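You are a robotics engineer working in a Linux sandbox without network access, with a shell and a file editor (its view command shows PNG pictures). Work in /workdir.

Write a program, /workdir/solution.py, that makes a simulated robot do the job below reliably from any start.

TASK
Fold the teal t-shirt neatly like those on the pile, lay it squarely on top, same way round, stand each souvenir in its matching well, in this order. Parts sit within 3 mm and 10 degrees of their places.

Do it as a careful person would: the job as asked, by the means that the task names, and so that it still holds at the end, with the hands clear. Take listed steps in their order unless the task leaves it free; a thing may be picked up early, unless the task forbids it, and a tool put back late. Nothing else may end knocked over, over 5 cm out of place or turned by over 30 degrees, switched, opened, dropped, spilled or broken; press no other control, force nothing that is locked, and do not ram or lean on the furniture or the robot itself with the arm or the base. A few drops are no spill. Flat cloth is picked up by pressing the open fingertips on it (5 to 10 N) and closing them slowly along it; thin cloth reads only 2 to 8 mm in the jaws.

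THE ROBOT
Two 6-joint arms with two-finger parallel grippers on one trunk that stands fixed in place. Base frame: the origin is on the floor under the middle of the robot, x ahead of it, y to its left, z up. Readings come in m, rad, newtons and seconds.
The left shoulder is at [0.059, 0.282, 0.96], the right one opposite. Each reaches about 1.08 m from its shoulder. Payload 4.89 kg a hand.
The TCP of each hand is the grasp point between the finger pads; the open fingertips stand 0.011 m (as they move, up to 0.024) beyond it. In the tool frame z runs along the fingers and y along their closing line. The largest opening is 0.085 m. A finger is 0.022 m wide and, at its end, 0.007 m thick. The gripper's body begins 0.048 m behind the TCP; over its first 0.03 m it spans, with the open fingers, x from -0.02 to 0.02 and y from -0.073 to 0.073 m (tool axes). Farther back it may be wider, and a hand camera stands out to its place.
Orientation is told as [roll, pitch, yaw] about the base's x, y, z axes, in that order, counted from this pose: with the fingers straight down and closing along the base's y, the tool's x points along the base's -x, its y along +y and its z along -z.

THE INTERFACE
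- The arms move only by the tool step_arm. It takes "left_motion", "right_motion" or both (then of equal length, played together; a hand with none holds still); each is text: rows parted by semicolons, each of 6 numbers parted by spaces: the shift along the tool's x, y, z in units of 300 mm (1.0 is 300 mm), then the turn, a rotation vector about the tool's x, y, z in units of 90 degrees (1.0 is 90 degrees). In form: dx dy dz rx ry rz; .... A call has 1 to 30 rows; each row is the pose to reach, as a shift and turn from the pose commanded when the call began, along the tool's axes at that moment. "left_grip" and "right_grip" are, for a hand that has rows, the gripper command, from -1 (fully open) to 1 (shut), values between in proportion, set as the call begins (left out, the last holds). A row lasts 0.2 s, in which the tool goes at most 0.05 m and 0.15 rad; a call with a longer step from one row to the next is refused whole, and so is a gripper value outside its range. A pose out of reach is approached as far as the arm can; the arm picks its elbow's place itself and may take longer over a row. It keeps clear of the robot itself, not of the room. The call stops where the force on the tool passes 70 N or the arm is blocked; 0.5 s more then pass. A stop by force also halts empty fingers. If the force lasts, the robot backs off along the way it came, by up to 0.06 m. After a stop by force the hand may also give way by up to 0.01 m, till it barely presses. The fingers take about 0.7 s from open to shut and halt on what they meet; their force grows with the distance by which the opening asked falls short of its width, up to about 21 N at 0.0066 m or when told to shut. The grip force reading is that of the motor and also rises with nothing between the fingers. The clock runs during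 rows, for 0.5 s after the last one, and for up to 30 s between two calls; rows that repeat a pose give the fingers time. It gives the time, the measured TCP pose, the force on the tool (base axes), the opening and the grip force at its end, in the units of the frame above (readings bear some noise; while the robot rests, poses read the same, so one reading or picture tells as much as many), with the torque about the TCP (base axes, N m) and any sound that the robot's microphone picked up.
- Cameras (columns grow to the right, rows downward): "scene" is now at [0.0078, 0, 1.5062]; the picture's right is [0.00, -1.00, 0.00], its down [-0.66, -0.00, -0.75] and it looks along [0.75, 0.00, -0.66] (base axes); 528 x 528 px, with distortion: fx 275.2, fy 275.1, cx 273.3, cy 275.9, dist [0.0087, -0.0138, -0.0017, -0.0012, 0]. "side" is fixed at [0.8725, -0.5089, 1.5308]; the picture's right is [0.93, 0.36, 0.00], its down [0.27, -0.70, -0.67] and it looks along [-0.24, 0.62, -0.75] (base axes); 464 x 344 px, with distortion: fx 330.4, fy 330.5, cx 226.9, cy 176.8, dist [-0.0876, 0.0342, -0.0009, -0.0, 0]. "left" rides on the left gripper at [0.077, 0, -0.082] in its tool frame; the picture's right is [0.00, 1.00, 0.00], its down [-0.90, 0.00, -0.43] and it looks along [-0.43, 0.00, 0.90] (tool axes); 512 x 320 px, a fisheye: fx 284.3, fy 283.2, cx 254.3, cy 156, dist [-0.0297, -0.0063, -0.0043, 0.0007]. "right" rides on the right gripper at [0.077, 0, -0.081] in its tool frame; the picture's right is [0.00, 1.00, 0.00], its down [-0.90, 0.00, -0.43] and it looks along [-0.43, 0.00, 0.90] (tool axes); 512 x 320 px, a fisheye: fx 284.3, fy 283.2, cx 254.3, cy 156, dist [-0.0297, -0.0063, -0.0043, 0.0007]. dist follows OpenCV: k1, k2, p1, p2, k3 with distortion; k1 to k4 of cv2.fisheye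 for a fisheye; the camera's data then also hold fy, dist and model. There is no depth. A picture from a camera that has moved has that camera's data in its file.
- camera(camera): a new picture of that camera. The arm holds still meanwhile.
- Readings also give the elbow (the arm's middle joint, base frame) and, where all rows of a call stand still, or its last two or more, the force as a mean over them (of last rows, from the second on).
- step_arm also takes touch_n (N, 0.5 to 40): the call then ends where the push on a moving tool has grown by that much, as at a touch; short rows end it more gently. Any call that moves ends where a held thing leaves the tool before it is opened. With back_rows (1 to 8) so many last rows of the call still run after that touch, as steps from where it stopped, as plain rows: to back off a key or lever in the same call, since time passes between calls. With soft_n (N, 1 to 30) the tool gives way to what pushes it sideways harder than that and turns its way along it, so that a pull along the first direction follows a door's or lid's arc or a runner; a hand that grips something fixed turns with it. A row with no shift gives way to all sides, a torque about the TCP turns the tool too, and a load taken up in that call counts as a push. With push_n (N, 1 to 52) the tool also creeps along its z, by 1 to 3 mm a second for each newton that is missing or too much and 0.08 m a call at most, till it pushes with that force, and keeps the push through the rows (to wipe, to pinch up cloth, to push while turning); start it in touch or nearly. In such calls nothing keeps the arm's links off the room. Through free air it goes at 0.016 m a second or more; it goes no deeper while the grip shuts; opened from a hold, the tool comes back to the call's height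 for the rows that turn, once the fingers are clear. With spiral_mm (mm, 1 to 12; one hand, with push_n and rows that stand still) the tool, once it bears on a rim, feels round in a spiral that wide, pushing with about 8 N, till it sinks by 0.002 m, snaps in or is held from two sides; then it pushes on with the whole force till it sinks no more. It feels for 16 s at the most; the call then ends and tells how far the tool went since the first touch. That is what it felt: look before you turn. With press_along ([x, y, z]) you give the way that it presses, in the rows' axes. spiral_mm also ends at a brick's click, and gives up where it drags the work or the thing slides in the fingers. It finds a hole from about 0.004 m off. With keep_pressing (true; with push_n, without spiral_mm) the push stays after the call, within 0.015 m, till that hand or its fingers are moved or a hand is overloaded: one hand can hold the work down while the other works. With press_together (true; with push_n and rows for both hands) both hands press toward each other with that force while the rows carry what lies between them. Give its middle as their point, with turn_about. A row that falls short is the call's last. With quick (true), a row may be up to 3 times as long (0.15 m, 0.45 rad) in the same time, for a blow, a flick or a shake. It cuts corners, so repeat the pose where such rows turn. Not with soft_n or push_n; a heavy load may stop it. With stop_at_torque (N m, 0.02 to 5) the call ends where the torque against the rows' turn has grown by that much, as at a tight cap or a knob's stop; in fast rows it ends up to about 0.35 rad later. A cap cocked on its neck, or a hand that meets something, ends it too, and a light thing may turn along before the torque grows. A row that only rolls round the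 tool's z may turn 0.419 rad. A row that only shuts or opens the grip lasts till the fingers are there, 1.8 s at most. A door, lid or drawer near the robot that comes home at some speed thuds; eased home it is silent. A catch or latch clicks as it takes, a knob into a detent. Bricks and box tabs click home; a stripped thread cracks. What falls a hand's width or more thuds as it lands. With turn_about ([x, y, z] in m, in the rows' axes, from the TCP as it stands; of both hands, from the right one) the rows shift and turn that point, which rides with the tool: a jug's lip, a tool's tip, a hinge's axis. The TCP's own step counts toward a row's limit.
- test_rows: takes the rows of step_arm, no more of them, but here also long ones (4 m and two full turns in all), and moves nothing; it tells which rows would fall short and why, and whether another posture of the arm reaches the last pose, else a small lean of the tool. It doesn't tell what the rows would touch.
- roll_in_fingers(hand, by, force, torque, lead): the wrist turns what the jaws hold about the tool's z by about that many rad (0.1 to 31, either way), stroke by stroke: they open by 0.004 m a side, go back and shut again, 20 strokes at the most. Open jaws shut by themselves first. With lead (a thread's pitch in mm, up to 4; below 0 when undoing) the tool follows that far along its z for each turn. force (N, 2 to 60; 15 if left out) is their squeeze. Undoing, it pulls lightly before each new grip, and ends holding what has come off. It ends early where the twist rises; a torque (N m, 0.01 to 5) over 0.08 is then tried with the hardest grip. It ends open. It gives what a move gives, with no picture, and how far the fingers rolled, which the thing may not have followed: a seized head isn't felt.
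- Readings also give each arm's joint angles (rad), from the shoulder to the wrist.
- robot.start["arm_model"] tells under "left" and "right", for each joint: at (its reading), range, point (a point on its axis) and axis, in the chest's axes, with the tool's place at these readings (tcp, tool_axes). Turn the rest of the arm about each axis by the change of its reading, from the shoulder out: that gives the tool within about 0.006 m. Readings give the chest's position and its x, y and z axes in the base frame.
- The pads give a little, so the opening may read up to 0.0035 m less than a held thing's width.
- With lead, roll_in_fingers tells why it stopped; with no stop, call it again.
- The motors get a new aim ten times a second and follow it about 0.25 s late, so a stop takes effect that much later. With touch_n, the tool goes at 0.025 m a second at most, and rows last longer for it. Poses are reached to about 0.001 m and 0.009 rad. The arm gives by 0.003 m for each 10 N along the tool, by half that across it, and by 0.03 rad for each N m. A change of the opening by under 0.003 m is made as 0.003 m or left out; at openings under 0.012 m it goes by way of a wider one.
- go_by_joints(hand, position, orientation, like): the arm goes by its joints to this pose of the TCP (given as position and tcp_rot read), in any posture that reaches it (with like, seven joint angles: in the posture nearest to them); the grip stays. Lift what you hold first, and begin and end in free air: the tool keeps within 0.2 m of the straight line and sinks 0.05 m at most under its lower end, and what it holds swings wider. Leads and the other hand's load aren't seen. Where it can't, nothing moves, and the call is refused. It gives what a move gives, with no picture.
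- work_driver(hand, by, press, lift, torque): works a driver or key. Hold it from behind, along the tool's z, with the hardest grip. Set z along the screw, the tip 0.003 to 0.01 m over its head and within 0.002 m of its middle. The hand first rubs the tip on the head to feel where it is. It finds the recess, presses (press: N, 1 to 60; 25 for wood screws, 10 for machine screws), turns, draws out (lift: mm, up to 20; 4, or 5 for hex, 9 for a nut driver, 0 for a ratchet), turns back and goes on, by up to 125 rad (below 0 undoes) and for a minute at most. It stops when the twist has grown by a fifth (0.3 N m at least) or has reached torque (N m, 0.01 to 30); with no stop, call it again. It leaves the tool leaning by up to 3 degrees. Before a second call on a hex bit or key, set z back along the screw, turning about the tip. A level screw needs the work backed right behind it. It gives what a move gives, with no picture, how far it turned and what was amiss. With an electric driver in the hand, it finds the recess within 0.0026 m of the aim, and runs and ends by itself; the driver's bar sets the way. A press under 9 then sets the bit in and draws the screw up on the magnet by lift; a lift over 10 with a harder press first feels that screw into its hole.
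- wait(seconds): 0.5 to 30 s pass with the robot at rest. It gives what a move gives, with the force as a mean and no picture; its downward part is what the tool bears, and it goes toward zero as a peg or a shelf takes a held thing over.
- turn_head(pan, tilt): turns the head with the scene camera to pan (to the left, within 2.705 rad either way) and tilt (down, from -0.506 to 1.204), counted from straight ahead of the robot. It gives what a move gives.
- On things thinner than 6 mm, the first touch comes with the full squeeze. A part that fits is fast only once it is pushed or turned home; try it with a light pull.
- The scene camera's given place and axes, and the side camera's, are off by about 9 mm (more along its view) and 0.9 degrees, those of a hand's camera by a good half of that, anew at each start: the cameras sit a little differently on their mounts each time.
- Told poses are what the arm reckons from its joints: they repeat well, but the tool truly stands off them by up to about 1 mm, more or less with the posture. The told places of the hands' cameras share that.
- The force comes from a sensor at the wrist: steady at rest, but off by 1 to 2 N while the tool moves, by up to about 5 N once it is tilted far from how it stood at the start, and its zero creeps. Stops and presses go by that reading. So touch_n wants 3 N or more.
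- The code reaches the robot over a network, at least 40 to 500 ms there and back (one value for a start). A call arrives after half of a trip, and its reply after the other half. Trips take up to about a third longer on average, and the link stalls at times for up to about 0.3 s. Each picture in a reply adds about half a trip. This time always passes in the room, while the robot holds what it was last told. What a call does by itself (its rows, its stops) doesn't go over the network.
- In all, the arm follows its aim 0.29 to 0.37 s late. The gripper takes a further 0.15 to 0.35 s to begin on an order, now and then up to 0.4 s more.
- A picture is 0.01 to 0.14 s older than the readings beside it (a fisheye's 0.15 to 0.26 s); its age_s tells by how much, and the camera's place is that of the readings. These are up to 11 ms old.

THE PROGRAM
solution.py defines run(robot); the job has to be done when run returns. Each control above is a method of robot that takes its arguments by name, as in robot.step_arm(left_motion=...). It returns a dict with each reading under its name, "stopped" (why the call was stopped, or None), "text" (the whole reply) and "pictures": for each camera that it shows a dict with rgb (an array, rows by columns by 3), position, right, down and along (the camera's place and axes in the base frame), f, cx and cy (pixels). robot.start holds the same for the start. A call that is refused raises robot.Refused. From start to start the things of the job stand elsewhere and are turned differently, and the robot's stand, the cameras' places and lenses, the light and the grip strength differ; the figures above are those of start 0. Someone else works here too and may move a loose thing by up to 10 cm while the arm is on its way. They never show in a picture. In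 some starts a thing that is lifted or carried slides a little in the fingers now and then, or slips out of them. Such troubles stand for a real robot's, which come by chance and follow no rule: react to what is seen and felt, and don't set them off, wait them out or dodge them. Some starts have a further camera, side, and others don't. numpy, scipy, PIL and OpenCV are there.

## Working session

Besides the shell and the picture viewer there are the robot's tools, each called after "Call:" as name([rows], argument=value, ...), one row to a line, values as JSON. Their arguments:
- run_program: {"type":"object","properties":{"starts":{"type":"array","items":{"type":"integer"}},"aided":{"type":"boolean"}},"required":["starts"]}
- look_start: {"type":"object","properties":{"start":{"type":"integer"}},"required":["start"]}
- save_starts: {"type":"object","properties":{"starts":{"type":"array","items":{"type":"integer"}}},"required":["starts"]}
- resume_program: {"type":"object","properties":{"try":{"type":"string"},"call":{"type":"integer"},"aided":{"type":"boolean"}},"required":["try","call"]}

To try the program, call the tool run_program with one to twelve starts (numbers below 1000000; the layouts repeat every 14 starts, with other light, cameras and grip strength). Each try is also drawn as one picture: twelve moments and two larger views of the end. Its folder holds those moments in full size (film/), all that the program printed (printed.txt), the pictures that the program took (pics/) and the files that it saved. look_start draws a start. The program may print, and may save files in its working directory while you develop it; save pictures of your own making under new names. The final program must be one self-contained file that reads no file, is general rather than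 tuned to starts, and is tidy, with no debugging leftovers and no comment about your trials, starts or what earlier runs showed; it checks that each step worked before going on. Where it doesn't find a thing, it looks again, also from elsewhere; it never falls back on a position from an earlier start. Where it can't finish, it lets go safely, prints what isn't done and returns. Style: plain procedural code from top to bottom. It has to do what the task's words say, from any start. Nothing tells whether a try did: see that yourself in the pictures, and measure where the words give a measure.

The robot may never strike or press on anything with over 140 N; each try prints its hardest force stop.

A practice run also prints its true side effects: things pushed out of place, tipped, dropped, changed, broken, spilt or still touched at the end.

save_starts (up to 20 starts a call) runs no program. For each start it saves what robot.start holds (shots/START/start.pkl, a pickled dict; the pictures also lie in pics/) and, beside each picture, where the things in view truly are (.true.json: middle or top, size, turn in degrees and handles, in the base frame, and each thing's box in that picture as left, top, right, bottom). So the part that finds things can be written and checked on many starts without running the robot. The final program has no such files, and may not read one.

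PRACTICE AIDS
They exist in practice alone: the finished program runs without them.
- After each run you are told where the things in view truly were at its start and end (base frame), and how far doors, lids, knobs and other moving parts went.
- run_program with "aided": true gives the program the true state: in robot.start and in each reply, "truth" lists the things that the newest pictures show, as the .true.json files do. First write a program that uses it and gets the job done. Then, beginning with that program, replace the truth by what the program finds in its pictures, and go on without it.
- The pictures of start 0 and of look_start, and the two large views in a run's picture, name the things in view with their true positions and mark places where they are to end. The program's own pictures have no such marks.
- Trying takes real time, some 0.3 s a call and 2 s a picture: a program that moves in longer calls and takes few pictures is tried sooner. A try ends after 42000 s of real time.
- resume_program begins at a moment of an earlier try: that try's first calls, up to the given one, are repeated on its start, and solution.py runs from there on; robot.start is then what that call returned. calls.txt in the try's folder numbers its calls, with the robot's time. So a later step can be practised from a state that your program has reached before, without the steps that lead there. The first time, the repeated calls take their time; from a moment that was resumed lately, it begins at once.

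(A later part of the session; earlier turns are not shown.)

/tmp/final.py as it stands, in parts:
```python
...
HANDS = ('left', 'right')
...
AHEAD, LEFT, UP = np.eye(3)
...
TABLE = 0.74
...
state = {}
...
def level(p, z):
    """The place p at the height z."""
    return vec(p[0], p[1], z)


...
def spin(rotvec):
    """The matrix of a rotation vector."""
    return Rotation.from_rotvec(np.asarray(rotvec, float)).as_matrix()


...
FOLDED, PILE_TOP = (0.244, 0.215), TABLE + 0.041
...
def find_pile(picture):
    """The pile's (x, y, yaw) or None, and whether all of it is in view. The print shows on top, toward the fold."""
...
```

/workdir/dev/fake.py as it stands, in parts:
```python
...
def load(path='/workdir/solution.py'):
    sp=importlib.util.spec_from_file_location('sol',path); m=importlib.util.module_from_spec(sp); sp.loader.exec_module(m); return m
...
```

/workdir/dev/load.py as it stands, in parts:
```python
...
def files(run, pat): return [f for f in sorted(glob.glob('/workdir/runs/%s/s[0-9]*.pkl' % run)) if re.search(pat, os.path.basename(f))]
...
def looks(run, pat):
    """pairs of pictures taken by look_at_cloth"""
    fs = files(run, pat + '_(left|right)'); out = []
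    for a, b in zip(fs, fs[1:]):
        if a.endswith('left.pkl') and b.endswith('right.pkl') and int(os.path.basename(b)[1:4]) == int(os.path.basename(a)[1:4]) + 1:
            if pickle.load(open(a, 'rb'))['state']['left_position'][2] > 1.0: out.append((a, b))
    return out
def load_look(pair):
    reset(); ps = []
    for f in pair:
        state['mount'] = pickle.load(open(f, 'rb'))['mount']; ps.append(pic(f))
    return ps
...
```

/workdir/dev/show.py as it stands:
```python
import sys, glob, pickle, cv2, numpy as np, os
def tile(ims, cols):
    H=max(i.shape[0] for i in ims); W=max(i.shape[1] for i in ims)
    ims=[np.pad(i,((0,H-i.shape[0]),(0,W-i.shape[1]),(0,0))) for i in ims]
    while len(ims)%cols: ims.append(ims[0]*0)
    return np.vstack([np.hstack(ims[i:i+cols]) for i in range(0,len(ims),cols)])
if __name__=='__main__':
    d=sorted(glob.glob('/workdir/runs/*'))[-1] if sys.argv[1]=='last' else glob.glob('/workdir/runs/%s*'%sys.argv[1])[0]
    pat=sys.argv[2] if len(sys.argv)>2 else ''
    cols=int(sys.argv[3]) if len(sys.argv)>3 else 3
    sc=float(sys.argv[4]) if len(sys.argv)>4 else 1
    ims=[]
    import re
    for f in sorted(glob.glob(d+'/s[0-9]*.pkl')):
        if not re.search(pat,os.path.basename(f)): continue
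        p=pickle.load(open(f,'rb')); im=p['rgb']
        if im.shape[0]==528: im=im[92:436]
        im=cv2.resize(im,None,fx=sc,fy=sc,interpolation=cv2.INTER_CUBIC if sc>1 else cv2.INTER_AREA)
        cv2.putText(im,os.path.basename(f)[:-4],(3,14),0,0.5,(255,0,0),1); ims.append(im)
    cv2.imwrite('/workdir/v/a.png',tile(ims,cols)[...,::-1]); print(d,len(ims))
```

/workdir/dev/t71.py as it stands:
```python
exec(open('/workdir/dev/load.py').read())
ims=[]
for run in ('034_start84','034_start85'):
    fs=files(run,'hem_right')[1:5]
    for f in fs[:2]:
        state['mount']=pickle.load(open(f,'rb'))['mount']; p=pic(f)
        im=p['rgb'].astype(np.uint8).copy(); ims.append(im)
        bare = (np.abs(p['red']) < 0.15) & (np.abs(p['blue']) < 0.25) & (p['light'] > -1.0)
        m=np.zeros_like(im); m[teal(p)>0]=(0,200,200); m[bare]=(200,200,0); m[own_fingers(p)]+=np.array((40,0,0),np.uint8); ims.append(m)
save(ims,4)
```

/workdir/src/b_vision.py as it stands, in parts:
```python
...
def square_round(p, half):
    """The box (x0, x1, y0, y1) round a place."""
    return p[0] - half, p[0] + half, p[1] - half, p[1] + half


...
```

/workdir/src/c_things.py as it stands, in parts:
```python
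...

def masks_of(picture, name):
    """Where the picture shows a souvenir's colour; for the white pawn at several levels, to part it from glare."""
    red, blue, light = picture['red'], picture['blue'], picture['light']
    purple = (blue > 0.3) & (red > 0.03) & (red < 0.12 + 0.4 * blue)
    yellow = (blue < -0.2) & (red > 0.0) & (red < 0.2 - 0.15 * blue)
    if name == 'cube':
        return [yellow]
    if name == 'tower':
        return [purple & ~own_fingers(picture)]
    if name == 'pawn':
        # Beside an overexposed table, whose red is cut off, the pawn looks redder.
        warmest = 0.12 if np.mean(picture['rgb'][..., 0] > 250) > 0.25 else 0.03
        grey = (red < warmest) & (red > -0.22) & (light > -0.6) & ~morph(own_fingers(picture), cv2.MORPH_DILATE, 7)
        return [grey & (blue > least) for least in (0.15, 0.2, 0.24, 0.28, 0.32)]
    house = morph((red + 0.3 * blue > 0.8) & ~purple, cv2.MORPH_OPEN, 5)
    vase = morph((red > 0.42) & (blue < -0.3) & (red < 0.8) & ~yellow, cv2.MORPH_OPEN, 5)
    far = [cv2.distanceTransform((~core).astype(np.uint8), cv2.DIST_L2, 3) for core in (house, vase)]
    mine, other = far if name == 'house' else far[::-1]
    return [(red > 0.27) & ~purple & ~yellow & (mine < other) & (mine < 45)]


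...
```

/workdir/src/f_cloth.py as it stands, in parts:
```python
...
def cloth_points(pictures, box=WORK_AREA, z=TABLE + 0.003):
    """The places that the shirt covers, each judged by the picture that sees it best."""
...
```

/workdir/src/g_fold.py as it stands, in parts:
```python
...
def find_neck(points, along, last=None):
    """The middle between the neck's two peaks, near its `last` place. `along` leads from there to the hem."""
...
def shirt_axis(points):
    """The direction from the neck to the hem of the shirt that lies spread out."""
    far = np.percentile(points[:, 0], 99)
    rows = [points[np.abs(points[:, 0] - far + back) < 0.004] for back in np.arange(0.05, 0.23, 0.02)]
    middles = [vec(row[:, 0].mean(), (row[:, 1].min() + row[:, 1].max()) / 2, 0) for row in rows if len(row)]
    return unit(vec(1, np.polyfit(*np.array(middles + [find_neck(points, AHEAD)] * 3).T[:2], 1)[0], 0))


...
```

View /workdir/v/a.png

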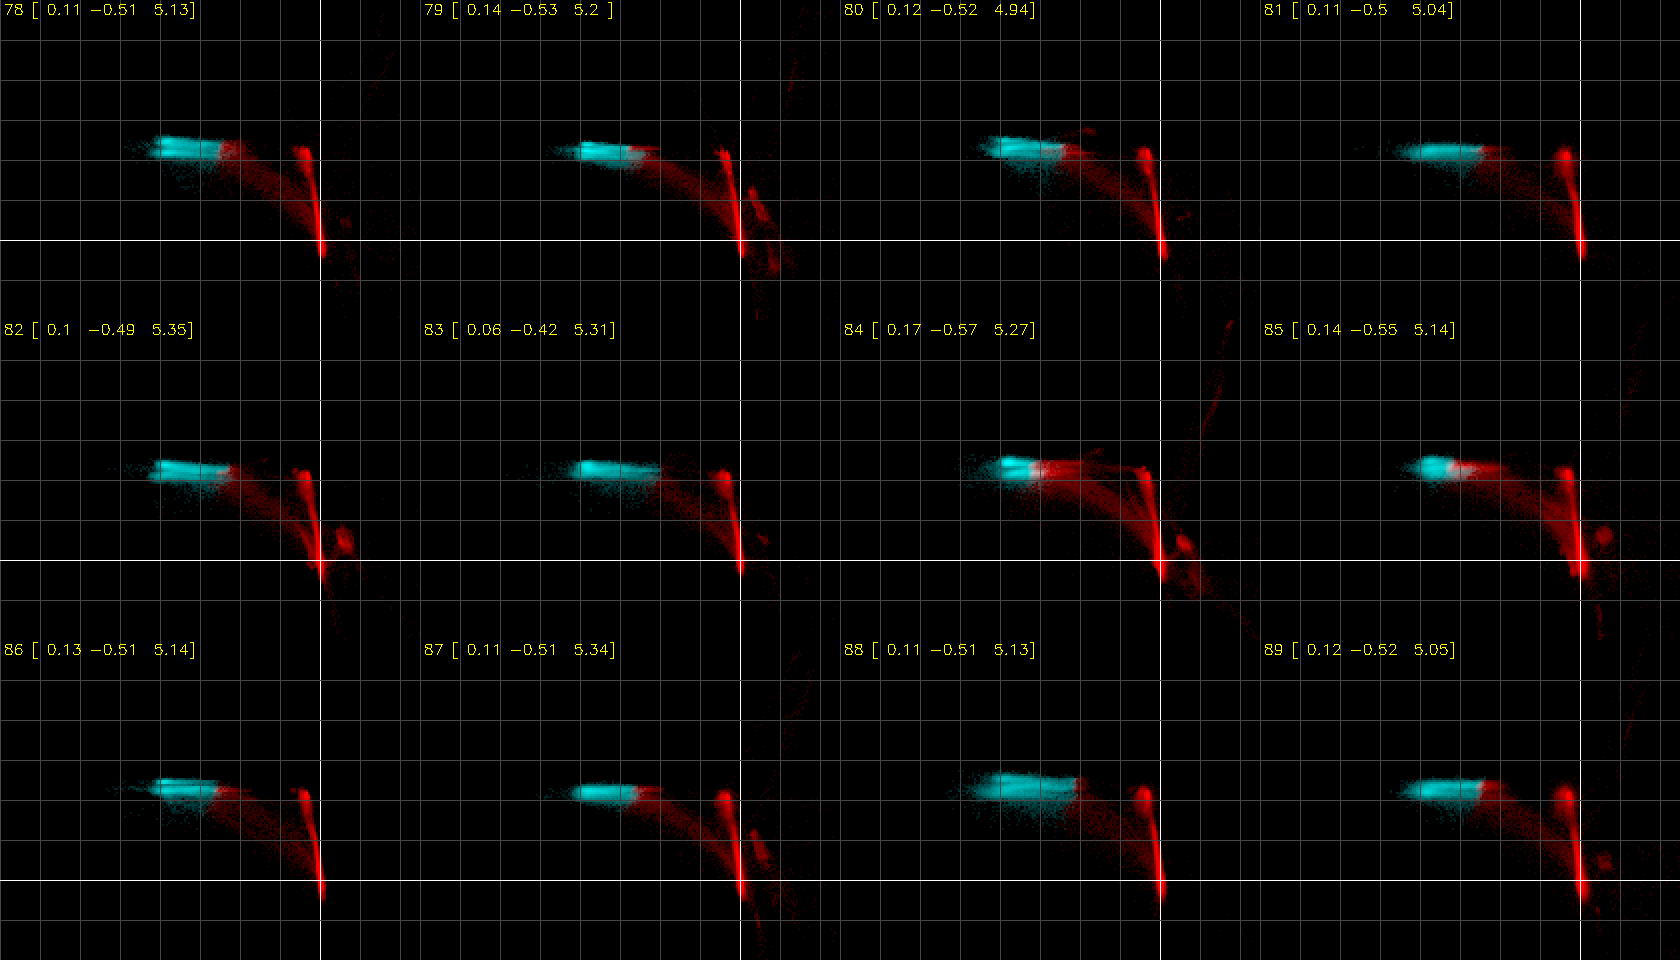

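```bash
cd /workdir && sed -n 150,175p src/c_things.py; sed -n 1,45p src/e_pile.py; cat dev/t68.py; ls runs | sed 's/_start.*//' | uniq -c | tail -14; for r in 024 025 026 030 032; do ls runs/${r}_*/s0*sides* 2>/dev/null | wc -l; done
```

```text
def resting(name, rest):
    """A souvenir's hull as it rests in the attitude `rest`, and how far that lifts the middle of its foot."""
    shape = np.array(SOUVENIRS[name]['shape']) @ rest.T
    return shape - UP * shape[:, 2].min(), -shape[:, 2].min()


def patches_of(picture, name):
    """The patches in a picture that have a souvenir's colour and about its size."""
    cloth = teal(picture)
    for patch in (p for mask in masks_of(picture, name) for p in blobs(morph(mask, cv2.MORPH_OPEN, 3), 50)[:20]):
        spot = on_level(picture, pixels_of(patch).mean(axis=0), TABLE + 0.02)[0]
        area = patch.sum() * (np.linalg.norm(spot - picture['position']) / picture['f']) ** 2
        if 0.5 < spot[0] < 1.25 and 0.00018 < area < 0.003 and not at_border(patch):
            rim = morph(patch, cv2.MORPH_DILATE, 15) & ~morph(patch, cv2.MORPH_DILATE, 7)
            paler = np.median(picture['blue'][patch]) - np.median(picture['blue'][rim])
            if cloth[rim].mean() < 0.8 and (name != 'pawn' or paler > 0.13):
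                yield patch


def floor_under(picture, patch):
    """The height of what a thing in the picture stands on: the stand or the table."""
    if 'stand' not in state:
        return TABLE
    spot = on_level(picture, pixels_of(patch).mean(axis=0), STAND_TOP + 0.015)[0]
    inside = np.abs((spot - level(state['stand'], 0)) @ spin(UP * state['stand'][2]))[:2] < np.array(STAND_SIZE) / 2


# ---------------------------------------------------------------- the pile

# A folded shirt from its fold to its collar and across. The pile's yaw is the way that the collars point.
FOLDED, PILE_TOP = (0.244, 0.215), TABLE + 0.041
FOLDED_OUTLINE = ((0.108, 0), (0.108, 0.087), (0.083, 0.102), (0, 0.103), (-0.102, 0.092), (-0.112, 0))


def find_pile(picture):
    """The pile's (x, y, yaw) or None, and whether all of it is in view. The print shows on top, toward the fold."""
    cloth, top = teal(picture), state['top']
    if top == PILE_TOP:
        cloth[cloth] = on_level(picture, pixels_of(cloth), TABLE + 0.015)[:, 1] < state['border']
    shape = [(x, side * y, z) for x, y in FOLDED_OUTLINE for side in (-1, 1) for z in (0.02, top - TABLE - 0.01)]
    along, across = np.mgrid[-0.08:0.08:0.003, -0.07:0.07:0.003]
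    face = np.stack([along, across, 0 * along], -1)
    for patch in blobs(morph(cloth, cv2.MORPH_OPEN, 5), 2500)[:3]:
        misfit, where = fit_silhouette(picture, patch, shape, TABLE, np.arange(8) * np.pi / 4)
        printed = 1 - sample(cloth, project(picture, placed(face, where, top - 0.01)))
        log('pile fit', misfit, vec(*where), printed.mean(), at_border(patch))  #D
        if 'home' in state and misfit < (0.0055 if top == PILE_TOP else 0.02):
            yaw = state['pile'][2] + wrap(where[2] - state['pile'][2], np.pi / 2)
        elif misfit < 0.0055 and printed.mean() > 0.05:
            quarters = np.round(bearing([(printed * along).sum(), (printed * across).sum()]) / (np.pi / 2))
            yaw = wrap(where[2] + (quarters + 2) * np.pi / 2)
        else:
            continue
        return vec(*fit_silhouette(picture, patch, shape, TABLE, [yaw])[1]), not at_border(patch)
    return None, False


def view_of_pile(place):
    """A picture from the right hand, high above a place."""
    view = looking_at('right', level(place, state['top']), 0.4, aside=0.38)
    travel({'left': rest_pose('left'), 'right': view}, 0.95, {'right': WIDE}, settle=2)
    return photo('right')


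def look_at_pile():
    """Measure the pile from above its last known place, or else look for it along the table."""
    for place in (state.get('pile', (0.82, -0.6)), (0.75, -0.7), (0.8, -0.35), (0.9, -0.6)):
        for _ in range(3):
            where, whole = find_pile(view_of_pile(place))
            if where is None:
"""t68.py RUNS: the packet's shoulders on the table and on the pile"""
exec(open('/workdir/dev/load.py').read())
rows=[]
for r in sys.argv[1].split(','):
  for d in sorted(glob.glob('/workdir/runs/'+r),key=lambda d:(d.split('_start')[0],int(d.split('start')[-1]))):
    run=os.path.basename(d); fs=files(run,'[0-9]_result_right')
    if not fs: continue
    pts=cloth_points(load_look(looks(run,'half')[-1]),z=TABLE+0.012); fold,yaw,wd=packet_fold(pts)
    t=(pts-fold)@spin(UP*yaw); sh=t[t[:,0]<-0.12]; nk=(find_neck(pts,heading(yaw))-fold)@spin(UP*yaw)
    state.update(top=PILE_TOP,border=pts[:,1].min()-0.01); state.pop('home',None)
    w,_=find_pile(load_look(files(run,'fetch_right')[-1:])[0])
    p=load_look([fs[0]])[0]
    q=(cloth_points([p],square_round(w,0.22),PILE_TOP+0.015)-level(w,0))@spin(UP*w[2]); s=q[q[:,0]>0.0]; f=q[q[:,0]<-0.07]
    n2=find_neck(q,-AHEAD)
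    row=[yaw,wd,-t[:,0].min(),sh[:,1].min(),sh[:,1].max(),nk[1],s[:,1].min(),s[:,1].max(),n2[1],f[:,1].min(),f[:,1].max(),q[:,0].min(),q[:,0].max(),w[2]]
    rows.append(row); print(run,'yaw %5.2f fold %.3f len %.3f | table %.3f %.3f neck %6.3f | pile %.3f %.3f neck %6.3f | fold end %.3f %.3f | x %.3f %.3f pileyaw %.2f'%tuple(row))
np.save('/tmp/rows.npy',rows)
R=np.array(rows); a=(R[:,3]+R[:,4])/2; b=(R[:,6]+R[:,7])/2
print('mid',np.polyfit(a,b,1),np.corrcoef(a,b)[0,1],a.std(),b.std(),b.mean(),(b-np.polyval(np.polyfit(a,b,1),a)).std())
print('neck',np.polyfit(R[:,5],R[:,8],1),np.corrcoef(R[:,5],R[:,8])[0,1])
wa,wb=R[:,4]-R[:,3],R[:,7]-R[:,6]; print('width',wa.mean(),wa.std(),wb.mean(),wb.std(),np.corrcoef(wa,wb)[0,1])
      9 021
     12 022
     12 023
     12 024
     12 025
     12 026
     12 027
     12 028
      4 029
     12 030
     12 031
     12 032
      2 033
     12 034
72
72
60
66
60
```

```bash
cd /workdir && cat > dev/t73.py <<'E'
"""compare old and new teal masks on all two-hand looks"""
exec(open('/workdir/dev/load.py').read())
def teal_old(picture):
    r, g, b = cv2.split(cv2.GaussianBlur(picture['rgb'].astype(np.float32), (0, 0), 0.7))
    return ((r < 0.72 * g - 1) & (r < 0.66 * b + 3) & (b > 0.72 * g) & (picture['blue'] < 0.62 - 0.1 * picture['red']) & (g > 14))
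def teal_new(picture):
    red, blue = picture['red'], picture['blue']
    return (red < -0.4) & (blue > 0.2) & (blue < 0.62 - 0.1 * red) & (picture['light'] > -2.2)
for r in ('025','026','030','032'):
  for d in sorted(glob.glob('/workdir/runs/%s_*'%r)):
    run=os.path.basename(d); ls=looks(run,'sides')
    if not ls: continue
    o=run+' '
    for l in (ls[0],ls[-1]):
        ps=load_look(l); w=[]
        for teal in (teal_old,teal_new):
            pts=cloth_points(ps); w.append((len(pts)*4e-6,))
            m=[teal(p) for p in ps]; w[-1]+=(sum(x.sum() for x in m),)
        per=1.9 if l is ls[0] else 1.35
        o+=' area %.4f shift %.1f mm px %+.1f%%'%(w[0][0],(w[1][0]-w[0][0])/per*1000,100*(w[1][1]/w[0][1]-1))
    print(o,np.round([state['table_colour'][h][0] for h in HANDS],2),np.round([state['table_colour'][h][1] for h in HANDS],2))
E
python3 dev/t73.py
```

```text
025_start42  area 0.1690 shift 1.3 mm px +2.9% area 0.0944 shift 1.4 mm px +5.4% [0.15 0.16] [-0.57 -0.56]
025_start43  area 0.1685 shift 0.7 mm px +1.7% area 0.0887 shift 0.9 mm px +3.2% [0.1  0.14] [-0.46 -0.49]
025_start44  area 0.1545 shift 0.5 mm px +1.2% area 0.0886 shift 0.3 mm px +1.6% [0.06 0.09] [-0.48 -0.51]
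025_start45  area 0.1553 shift 0.2 mm px +0.5% area 0.0783 shift 0.2 mm px +0.9% [0.06 0.06] [-0.45 -0.46]
025_start46  area 0.1706 shift 0.6 mm px +1.5% area 0.0866 shift 0.5 mm px +2.2% [0.1  0.08] [-0.53 -0.52]
025_start47  area 0.1634 shift 0.7 mm px +1.7% area 0.0846 shift 0.8 mm px +2.9% [0.11 0.11] [-0.52 -0.54]
025_start48  area 0.1518 shift 1.0 mm px +3.5% area 0.0897 shift 0.9 mm px +5.2% [0.13 0.16] [-0.54 -0.54]
025_start49  area 0.1505 shift 0.9 mm px +2.6% area 0.0944 shift 0.8 mm px +3.5% [0.13 0.14] [-0.53 -0.53]
025_start50  area 0.1502 shift 1.1 mm px +4.0% area 0.0930 shift 1.0 mm px +4.3% [0.12 0.14] [-0.53 -0.54]
025_start51  area 0.1545 shift 0.5 mm px +1.7% area 0.0875 shift 0.4 mm px +2.2% [0.09 0.11] [-0.5 -0.5]
025_start52  area 0.1534 shift 0.7 mm px +1.6% area 0.0810 shift 0.5 mm px +2.3% [0.1  0.09] [-0.51 -0.5 ]
025_start53  area 0.1654 shift 0.7 mm px +1.7% area 0.0981 shift 0.8 mm px +2.4% [0.1  0.12] [-0.51 -0.5 ]
026_start54  area 0.1572 shift 0.8 mm px +2.4% area 0.0833 shift 0.7 mm px +3.4% [0.15 0.1 ] [-0.55 -0.54]
026_start55  area 0.1547 shift 0.3 mm px +0.7% area 0.0771 shift 0.2 mm px +1.0% [0.06 0.04] [-0.47 -0.46]
026_start56  area 0.1579 shift 0.5 mm px +1.2% area 0.0878 shift 0.5 mm px +1.7% [0.08 0.09] [-0.49 -0.5 ]
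026_start58  area 0.1617 shift 0.5 mm px +1.2% area 0.0768 shift 0.5 mm px +2.0% [0.07 0.1 ] [-0.46 -0.47]
026_start59  area 0.1514 shift 0.6 mm px +1.7% area 0.0805 shift 0.5 mm px +2.7% [0.11 0.1 ] [-0.52 -0.49]
026_start60  area 0.1588 shift 0.6 mm px +2.0% area 0.0823 shift 0.5 mm px +2.9% [0.08 0.11] [-0.49 -0.52]
026_start61  area 0.1591 shift 0.5 mm px +2.0% area 0.0892 shift 0.6 mm px +2.9% [0.09 0.1 ] [-0.52 -0.51]
026_start62  area 0.1508 shift 0.5 mm px +1.6% area 0.0842 shift 0.7 mm px +3.1% [0.13 0.1 ] [-0.5  -0.49]
026_start64  area 0.1618 shift 0.5 mm px +1.1% area 0.0822 shift 0.4 mm px +1.6% [0.09 0.1 ] [-0.48 -0.47]
026_start65  area 0.1565 shift 0.8 mm px +2.7% area 0.0797 shift 0.7 mm px +4.2% [0.1  0.13] [-0.51 -0.54]
030_start66  area 0.1468 shift 0.6 mm px +1.9% area 0.0857 shift 0.6 mm px +2.6% [0.12 0.11] [-0.54 -0.52]
030_start68  area 0.1517 shift 0.6 mm px +1.6% area 0.0871 shift 0.4 mm px +2.2% [0.12 0.12] [-0.46 -0.47]
030_start69  area 0.1530 shift 1.0 mm px +2.7% area 0.0773 shift 0.9 mm px +4.7% [0.16 0.11] [-0.54 -0.51]
030_start70  area 0.1594 shift 1.1 mm px +3.4% area 0.0861 shift 1.1 mm px +6.6% [0.19 0.11] [-0.58 -0.54]
030_start71  area 0.1594 shift 0.6 mm px +1.4% area 0.0805 shift 0.4 mm px +2.1% [0.12 0.12] [-0.47 -0.49]
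030_start72  area 0.1598 shift 0.9 mm px +2.6% area 0.0765 shift 0.7 mm px +4.4% [0.11 0.11] [-0.53 -0.55]
030_start73  area 0.1539 shift 1.2 mm px +4.1% area 0.0828 shift 1.1 mm px +5.3% [0.12 0.13] [-0.55 -0.55]
030_start74  area 0.1686 shift 0.7 mm px +2.1% area 0.0885 shift 0.7 mm px +4.7% [0.1  0.14] [-0.53 -0.52]
030_start75  area 0.1557 shift 0.7 mm px +2.6% area 0.0768 shift 0.7 mm px +4.3% [0.11 0.16] [-0.52 -0.52]
030_start76  area 0.1589 shift 0.3 mm px +0.9% area 0.0810 shift 0.3 mm px +1.3% [0.09 0.09] [-0.45 -0.45]
030_start77  area 0.1653 shift 0.2 mm px +0.6% area 0.0867 shift 0.1 mm px +1.0% [0.05 0.1 ] [-0.44 -0.46]
032_start79  area 0.1509 shift 1.0 mm px +2.9% area 0.0868 shift 0.8 mm px +4.3% [0.09 0.15] [-0.49 -0.53]
032_start80  area 0.1641 shift 1.0 mm px +2.9% area 0.0890 shift 1.0 mm px +4.4% [0.19 0.13] [-0.55 -0.52]
032_start82  area 0.1684 shift 0.6 mm px +1.5% area 0.0897 shift 0.6 mm px +2.3% [0.1  0.07] [-0.49 -0.48]
032_start83  area 0.1511 shift 0.4 mm px +0.9% area 0.0813 shift 0.3 mm px +1.4% [0.11 0.06] [-0.44 -0.42]
032_start84  area 0.1429 shift 1.7 mm px +9.7% area 0.0805 shift 1.4 mm px +13.8% [0.13 0.17] [-0.54 -0.57]
032_start85  area 0.1354 shift 2.0 mm px +12.2% area 0.0915 shift 2.2 mm px +15.2% [0.14 0.2 ] [-0.54 -0.59]
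032_start86  area 0.1632 shift 0.7 mm px +2.5% area 0.0868 shift 0.7 mm px +3.4% [0.13 0.13] [-0.51 -0.51]
032_start87  area 0.1540 shift 0.8 mm px +2.5% area 0.0900 shift 0.8 mm px +3.9% [0.11 0.12] [-0.5  -0.52]
032_start88  area 0.1564 shift 0.5 mm px +1.3% area 0.0875 shift 0.3 mm px +1.8% [0.11 0.07] [-0.51 -0.48]
032_start89  area 0.1546 shift 0.6 mm px +2.1% area 0.0853 shift 0.6 mm px +3.1% [0.11 0.12] [-0.53 -0.51]
```

```bash
cd /workdir && python3 - <<'E'
s=open('src/c_things.py').read()
a=s.index("    r, g, b = cv2.split(cv2.GaussianBlur(picture['rgb'].astype(np.float32), (0, 0), 0.7))"); b=s.index("def masks_of")
s=s[:a]+"""    red, blue = picture['red'], picture['blue']
    return (red < -0.42) & (blue > 0.2) & (blue < 0.62 - 0.1 * red) & (picture['light'] > -2.2)


"""+s[b:]
open('src/c_things.py','w').write(s)
E
python3 dev/t71.py; cp v/a.png v/b.png
cat > dev/t74.py <<'E'
"""t74.py RUNS: lay-down measures against the result on the pile"""
exec(open('/workdir/dev/load.py').read())
rows=[]; names=[]
for r in sys.argv[1].split(','):
  for d in sorted(glob.glob('/workdir/runs/'+r),key=lambda d:(d.split('_start')[0],int(d.split('start')[-1]))):
    run=os.path.basename(d); fs=files(run,'[0-9]_result_right'); ls=looks(run,'sides')
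    if not fs or not ls: continue
    ps=load_look(ls[0]); pts=cloth_points(ps); along=shirt_axis(pts); neck=find_neck(pts,along); left=np.cross(UP,along)
    up,aside=(pts-neck)@along,(pts-neck)@left; L=np.percentile(up,99.5)
    wid=[np.ptp(aside[np.abs(up-u)<0.005]) for u in (L-0.03,L-0.08,L-0.14,L-0.2)]
    st=cloth_points(load_look(ls[-1]),z=TABLE+0.008); n2=find_neck(st,along,neck); u2,a2=(st-n2)@along,(st-n2)@left
    sw=[(a2[np.abs(u2-u)<0.02].min(),a2[np.abs(u2-u)<0.02].max()) for u in (0.06,0.14,0.24,0.33,0.42)]
    pk=cloth_points(load_look(looks(run,'half')[-1]),z=TABLE+0.012)
    state.update(top=PILE_TOP,border=pk[:,1].min()-0.01); state.pop('home',None)
    w,_=find_pile(load_look(files(run,'fetch_right')[-1:])[0])
    p=load_look([fs[0]])[0]
    q=(cloth_points([p],square_round(w,0.22),PILE_TOP+0.015)-level(w,0))@spin(UP*w[2]); s=q[q[:,0]>0.0]
    row=[L,*wid,len(ls),*np.ravel(sw),s[:,1].min(),s[:,1].max(),q[:,0].min(),q[:,0].max()]
    rows.append(row); names.append(run)
    print(run[:3],run.split('start')[1],'L %3d w %3d %3d %3d %3d n%d | strip'%(*[1000*x for x in row[:5]],len(ls)),' '.join('%4d'%(1000*x) for x in np.ravel(sw)),'| pile %4d %4d x %4d %4d'%tuple(1000*x for x in row[-4:]))
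pickle.dump((names,np.array(rows)),open('/tmp/rows74.pkl','wb'))
E
python3 dev/t74.py '024_*,026_*,030_*,032_*'
```

```text
024 29 L 470 w 330 327 328 330 n3 | strip -109  106  -99  109  -87  113  -76  116  -65  113 | pile -102  118 x -122  118
024 30 L 461 w 334 332 330 336 n3 | strip -104  105  -98  105  -85  107  -73  108  -62  107 | pile -109  120 x -125  118
024 31 L 452 w 339 332 339 343 n3 | strip -103  112 -101  105  -95  109  -85  108  -76  102 | pile -107  119 x -126  118
024 32 L 485 w 332 340 345 343 n3 | strip -111  112  -99  111  -81  113  -70  115  -61  118 | pile -109  111 x -126  111
024 33 L 465 w 328 326 332 336 n3 | strip -114  107  -99  104  -81  110  -64  113  -51  112 | pile -101  113 x -127  113
024 35 L 455 w 332 338 341 341 n3 | strip -101   99  -95   95  -84   93  -74   87  -65   77 | pile  -99  110 x -127  114
024 36 L 467 w 317 319 324 326 n3 | strip -111   90 -102   93  -90   96  -79   96  -78   86 | pile -106  109 x -126  124
024 37 L 461 w 326 332 336 338 n3 | strip -110  101 -106   95  -98   87  -94   81  -86   69 | pile -108  112 x -126  119
024 38 L 457 w 322 328 330 334 n3 | strip -110  107 -108   99 -105   90 -103   83  -90   69 | pile -111  122 x -125  117
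024 39 L 460 w 341 343 343 346 n3 | strip -106  107  -98   95  -95   85  -86   78  -80   66 | pile -110  110 x -127  113
024 40 L 483 w 338 340 340 344 n3 | strip -106  110  -97  107  -83  110  -73  110  -65  110 | pile -112  117 x -126  115
024 41 L 474 w 322 328 330 332 n3 | strip  -99  105  -88  115  -81  114  -74  113  -70  111 | pile -115  113 x -125  115
026 54 L 467 w 319 327 331 335 n3 | strip -120   94 -106   98  -88  101  -67  107  -52  111 | pile -108  107 x -124  119
026 55 L 465 w 317 318 327 332 n3 | strip -110   82 -100   89  -86   92  -71   95  -61   92 | pile -111  107 x -123  119
026 56 L 463 w 332 335 338 342 n3 | strip -102  105  -94  104  -86  110  -73  117  -59  119 | pile -105  109 x -124  120
026 58 L 460 w 339 338 343 343 n3 | strip -119   81 -105   83  -87   88  -75   88  -63   84 | pile -111  105 x -120  124
026 59 L 454 w 330 328 331 335 n3 | strip  -93  117  -90  114  -81  105  -72  105  -66   96 | pile -102  117 x -125  120
026 60 L 459 w 337 339 341 341 n3 | strip -108  109  -88  107  -74  109  -63  107  -54  104 | pile -102  116 x -125  116
026 61 L 480 w 318 326 328 330 n3 | strip  -95   94  -99   97  -94  100  -88  106  -82  112 | pile -103  116 x -119  124
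026 62 L 459 w 324 323 326 329 n3 | strip -100  100  -98  104  -93   99  -84   98  -79   94 | pile -102  120 x -118  120
026 64 L 469 w 329 331 331 335 n3 | strip -101  105  -93  103  -87   97  -78   90  -74   83 | pile -117  105 x -125  124
026 65 L 473 w 320 327 330 330 n3 | strip -123   72 -110   78  -94   87  -77   97  -63  100 | pile -105  110 x -124  124
030 66 L 450 w 321 323 329 333 n3 | strip -105  103 -108  105 -107   95 -102   90  -93   78 | pile -114  120 x -117  128
030 68 L 460 w 304 314 322 330 n3 | strip -103  106  -96  109  -89  104  -77  102  -83   97 | pile -115  110 x -118  128
030 69 L 452 w 340 339 337 340 n3 | strip  -97  107  -92  106  -79  101  -68   96  -60   88 | pile -103  105 x -121  125
030 70 L 475 w 323 325 329 332 n3 | strip -118   83 -102   93  -89  102  -76  108  -67  113 | pile -112  112 x -124  126
030 71 L 460 w 337 337 337 342 n3 | strip -107   90  -90   96  -74  107  -60  117  -45  123 | pile -113  103 x -119  115
030 72 L 466 w 330 324 328 332 n3 | strip  -95  106  -91  105  -82   94  -75   87  -61   75 | pile -114  112 x -125  116
030 73 L 460 w 336 332 330 336 n3 | strip -111   94 -110   90 -109   83 -103   79 -100   71 | pile -107  110 x -125  126
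030 74 L 482 w 337 341 341 342 n3 | strip -103  104  -96  105  -84  109  -69  114  -59  116 | pile -110  104 x -125  123
030 75 L 463 w 329 329 331 331 n3 | strip -104   99  -92  100  -81   94  -70   90  -61   81 | pile -117  100 x -126  125
030 76 L 465 w 325 327 331 336 n3 | strip -117   92 -104   96  -84  100  -68   99  -56   95 | pile -118  101 x -127  124
030 77 L 492 w 321 327 327 330 n3 | strip -105  105  -91  108  -78  109  -65  110  -54  113 | pile -115  107 x -125  120
032 79 L 460 w 326 324 330 332 n3 | strip -114   96 -116   93 -111   88 -103   86  -88   87 | pile -119  122 x -124  118
032 80 L 484 w 333 334 335 337 n3 | strip -103  100  -99  101  -86  110  -75  114  -71  116 | pile -106  117 x -121  118
032 82 L 479 w 334 336 339 341 n3 | strip -113   96 -103  103  -86  107  -74  114  -63  120 | pile -114  114 x -123  119
032 83 L 460 w 310 320 322 326 n3 | strip -112   99 -111   90 -105   79 -103   71  -97   60 | pile -120  134 x -122  126
032 84 L 450 w 308 315 319 327 n3 | strip -100   93 -102   98  -94  105  -85  107  -73   95 | pile -116  118 x -135  131
032 85 L 454 w 284 288 300 312 n3 | strip -118   87 -119   84 -123   90 -123   98 -131  100 | pile -114  150 x -120  127
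032 86 L 481 w 325 326 325 328 n3 | strip -111   92 -102   93  -89  103  -75  110  -62  112 | pile -111  110 x -120  121
032 87 L 459 w 324 330 334 336 n3 | strip  -87  108  -88  107  -86  110  -83  112  -80  113 | pile -122  110 x -118  127
032 88 L 460 w 330 334 340 340 n3 | strip -110   88 -101   98  -87  111  -74  119  -63  126 | pile -114  122 x -124  121
032 89 L 458 w 324 330 334 336 n3 | strip  -97  101  -90  106  -79  115  -67  119  -60  120 | pile -109  107 x -120  118
```

View /workdir/v/b.png

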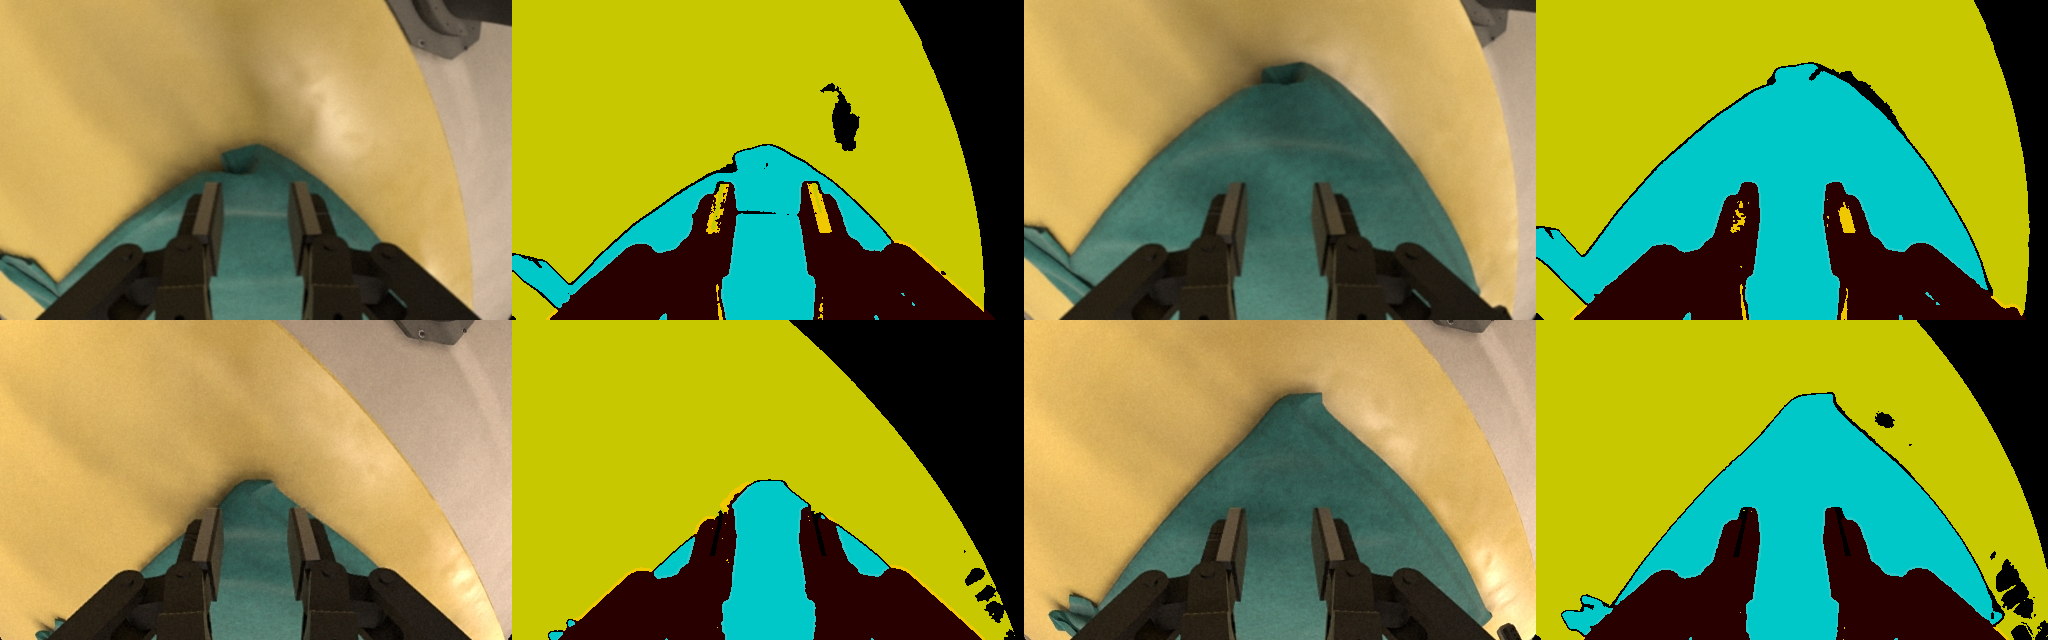

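```bash
cd /workdir && ls old; grep -n -B3 -A3 "line, pull" old/final025.py old/final026.py 2>/dev/null | cut -c1-170; python3 dev/t74.py '025_*'
```

```text
final025.py
final026.py
final030.py
final032.py
main_cloth.py
src014
src018
src019
src022
src023
src024
src025
src026
src030
src032
old/final025.py-1544-    ends = {}
old/final025.py-1545-    for holder, spot in spots.items():
old/final025.py-1546-        far = (spot - neck) @ outwards
old/final025.py:1547:        line, pull = (0.103 - bite, 0) if holder == hand else (0.12 + 0.15 * max(far - 0.2, 0) - bite / 2, 0.015)
old/final025.py-1548-        ends[holder] = spot - outwards * 2 * (far - line) - along * pull
old/final025.py-1549-    return turn_in(spots, ends, outwards, gap)
old/final025.py-1550-
--
old/final026.py-1546-    shoulder, ends = 0.114 - np.clip(first - 0.1025, -0.008, 0.008) * (first < 0.135), {}
old/final026.py-1547-    for holder, spot in spots.items():
old/final026.py-1548-        far = (spot - neck) @ outwards
old/final026.py:1549:        line, pull = (0.103 - bite, 0) if holder == hand else (shoulder + 0.15 * max(far - 0.2, 0) - bite / 2, 0.015)
old/final026.py-1550-        ends[holder] = spot - outwards * 2 * (far - line) - along * pull
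old/final026.py-1551-    return turn_in(spots, ends, outwards, gap)
old/final026.py-1552-
025 42 L 484 w 350 347 349 349 n3 | strip -117  113 -105  113  -86  120  -74  129  -59  131 | pile -119  121 x -125  116
025 43 L 483 w 337 337 336 336 n3 | strip -113  102  -97  103  -84  109  -72  113  -60  114 | pile -123  108 x -118  120
025 44 L 463 w 324 329 331 329 n3 | strip -121   96 -110  102  -99  103  -84  104  -72  104 | pile -115  117 x -120  127
025 45 L 460 w 331 327 333 337 n3 | strip -104  109  -93  103  -83   95  -74   88  -62   81 | pile -104  111 x -123  119
025 46 L 485 w 339 337 343 343 n3 | strip -102  101  -95  104  -78  107  -67  113  -60  113 | pile -113  106 x -119  123
025 47 L 462 w 342 339 344 344 n3 | strip -125   78 -109   87  -89  105  -70  112  -53  119 | pile -111  109 x -125  118
025 48 L 462 w 320 322 326 328 n3 | strip -104  112 -103  109  -95  104  -84  109  -74  113 | pile  -97  124 x -127  119
025 49 L 465 w 314 318 324 326 n3 | strip  -98  111 -104  113  -98  116  -88  118  -79  120 | pile -115  129 x -122  123
025 50 L 459 w 322 328 334 336 n3 | strip -115  104 -118  101 -113   99 -109   97 -103   94 | pile -116  125 x -122  122
025 51 L 463 w 310 319 325 329 n3 | strip -107  105  -99  117  -88  113  -73  110  -67  105 | pile -110  121 x -119  117
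025 52 L 453 w 332 332 336 340 n3 | strip -105  109 -100  105  -92   94  -83   90  -74   83 | pile -101  119 x -118  130
025 53 L 483 w 331 335 340 339 n3 | strip -119  117 -112  108 -107  103 -100  102 -101   98 | pile -116  130 x -133  121
```

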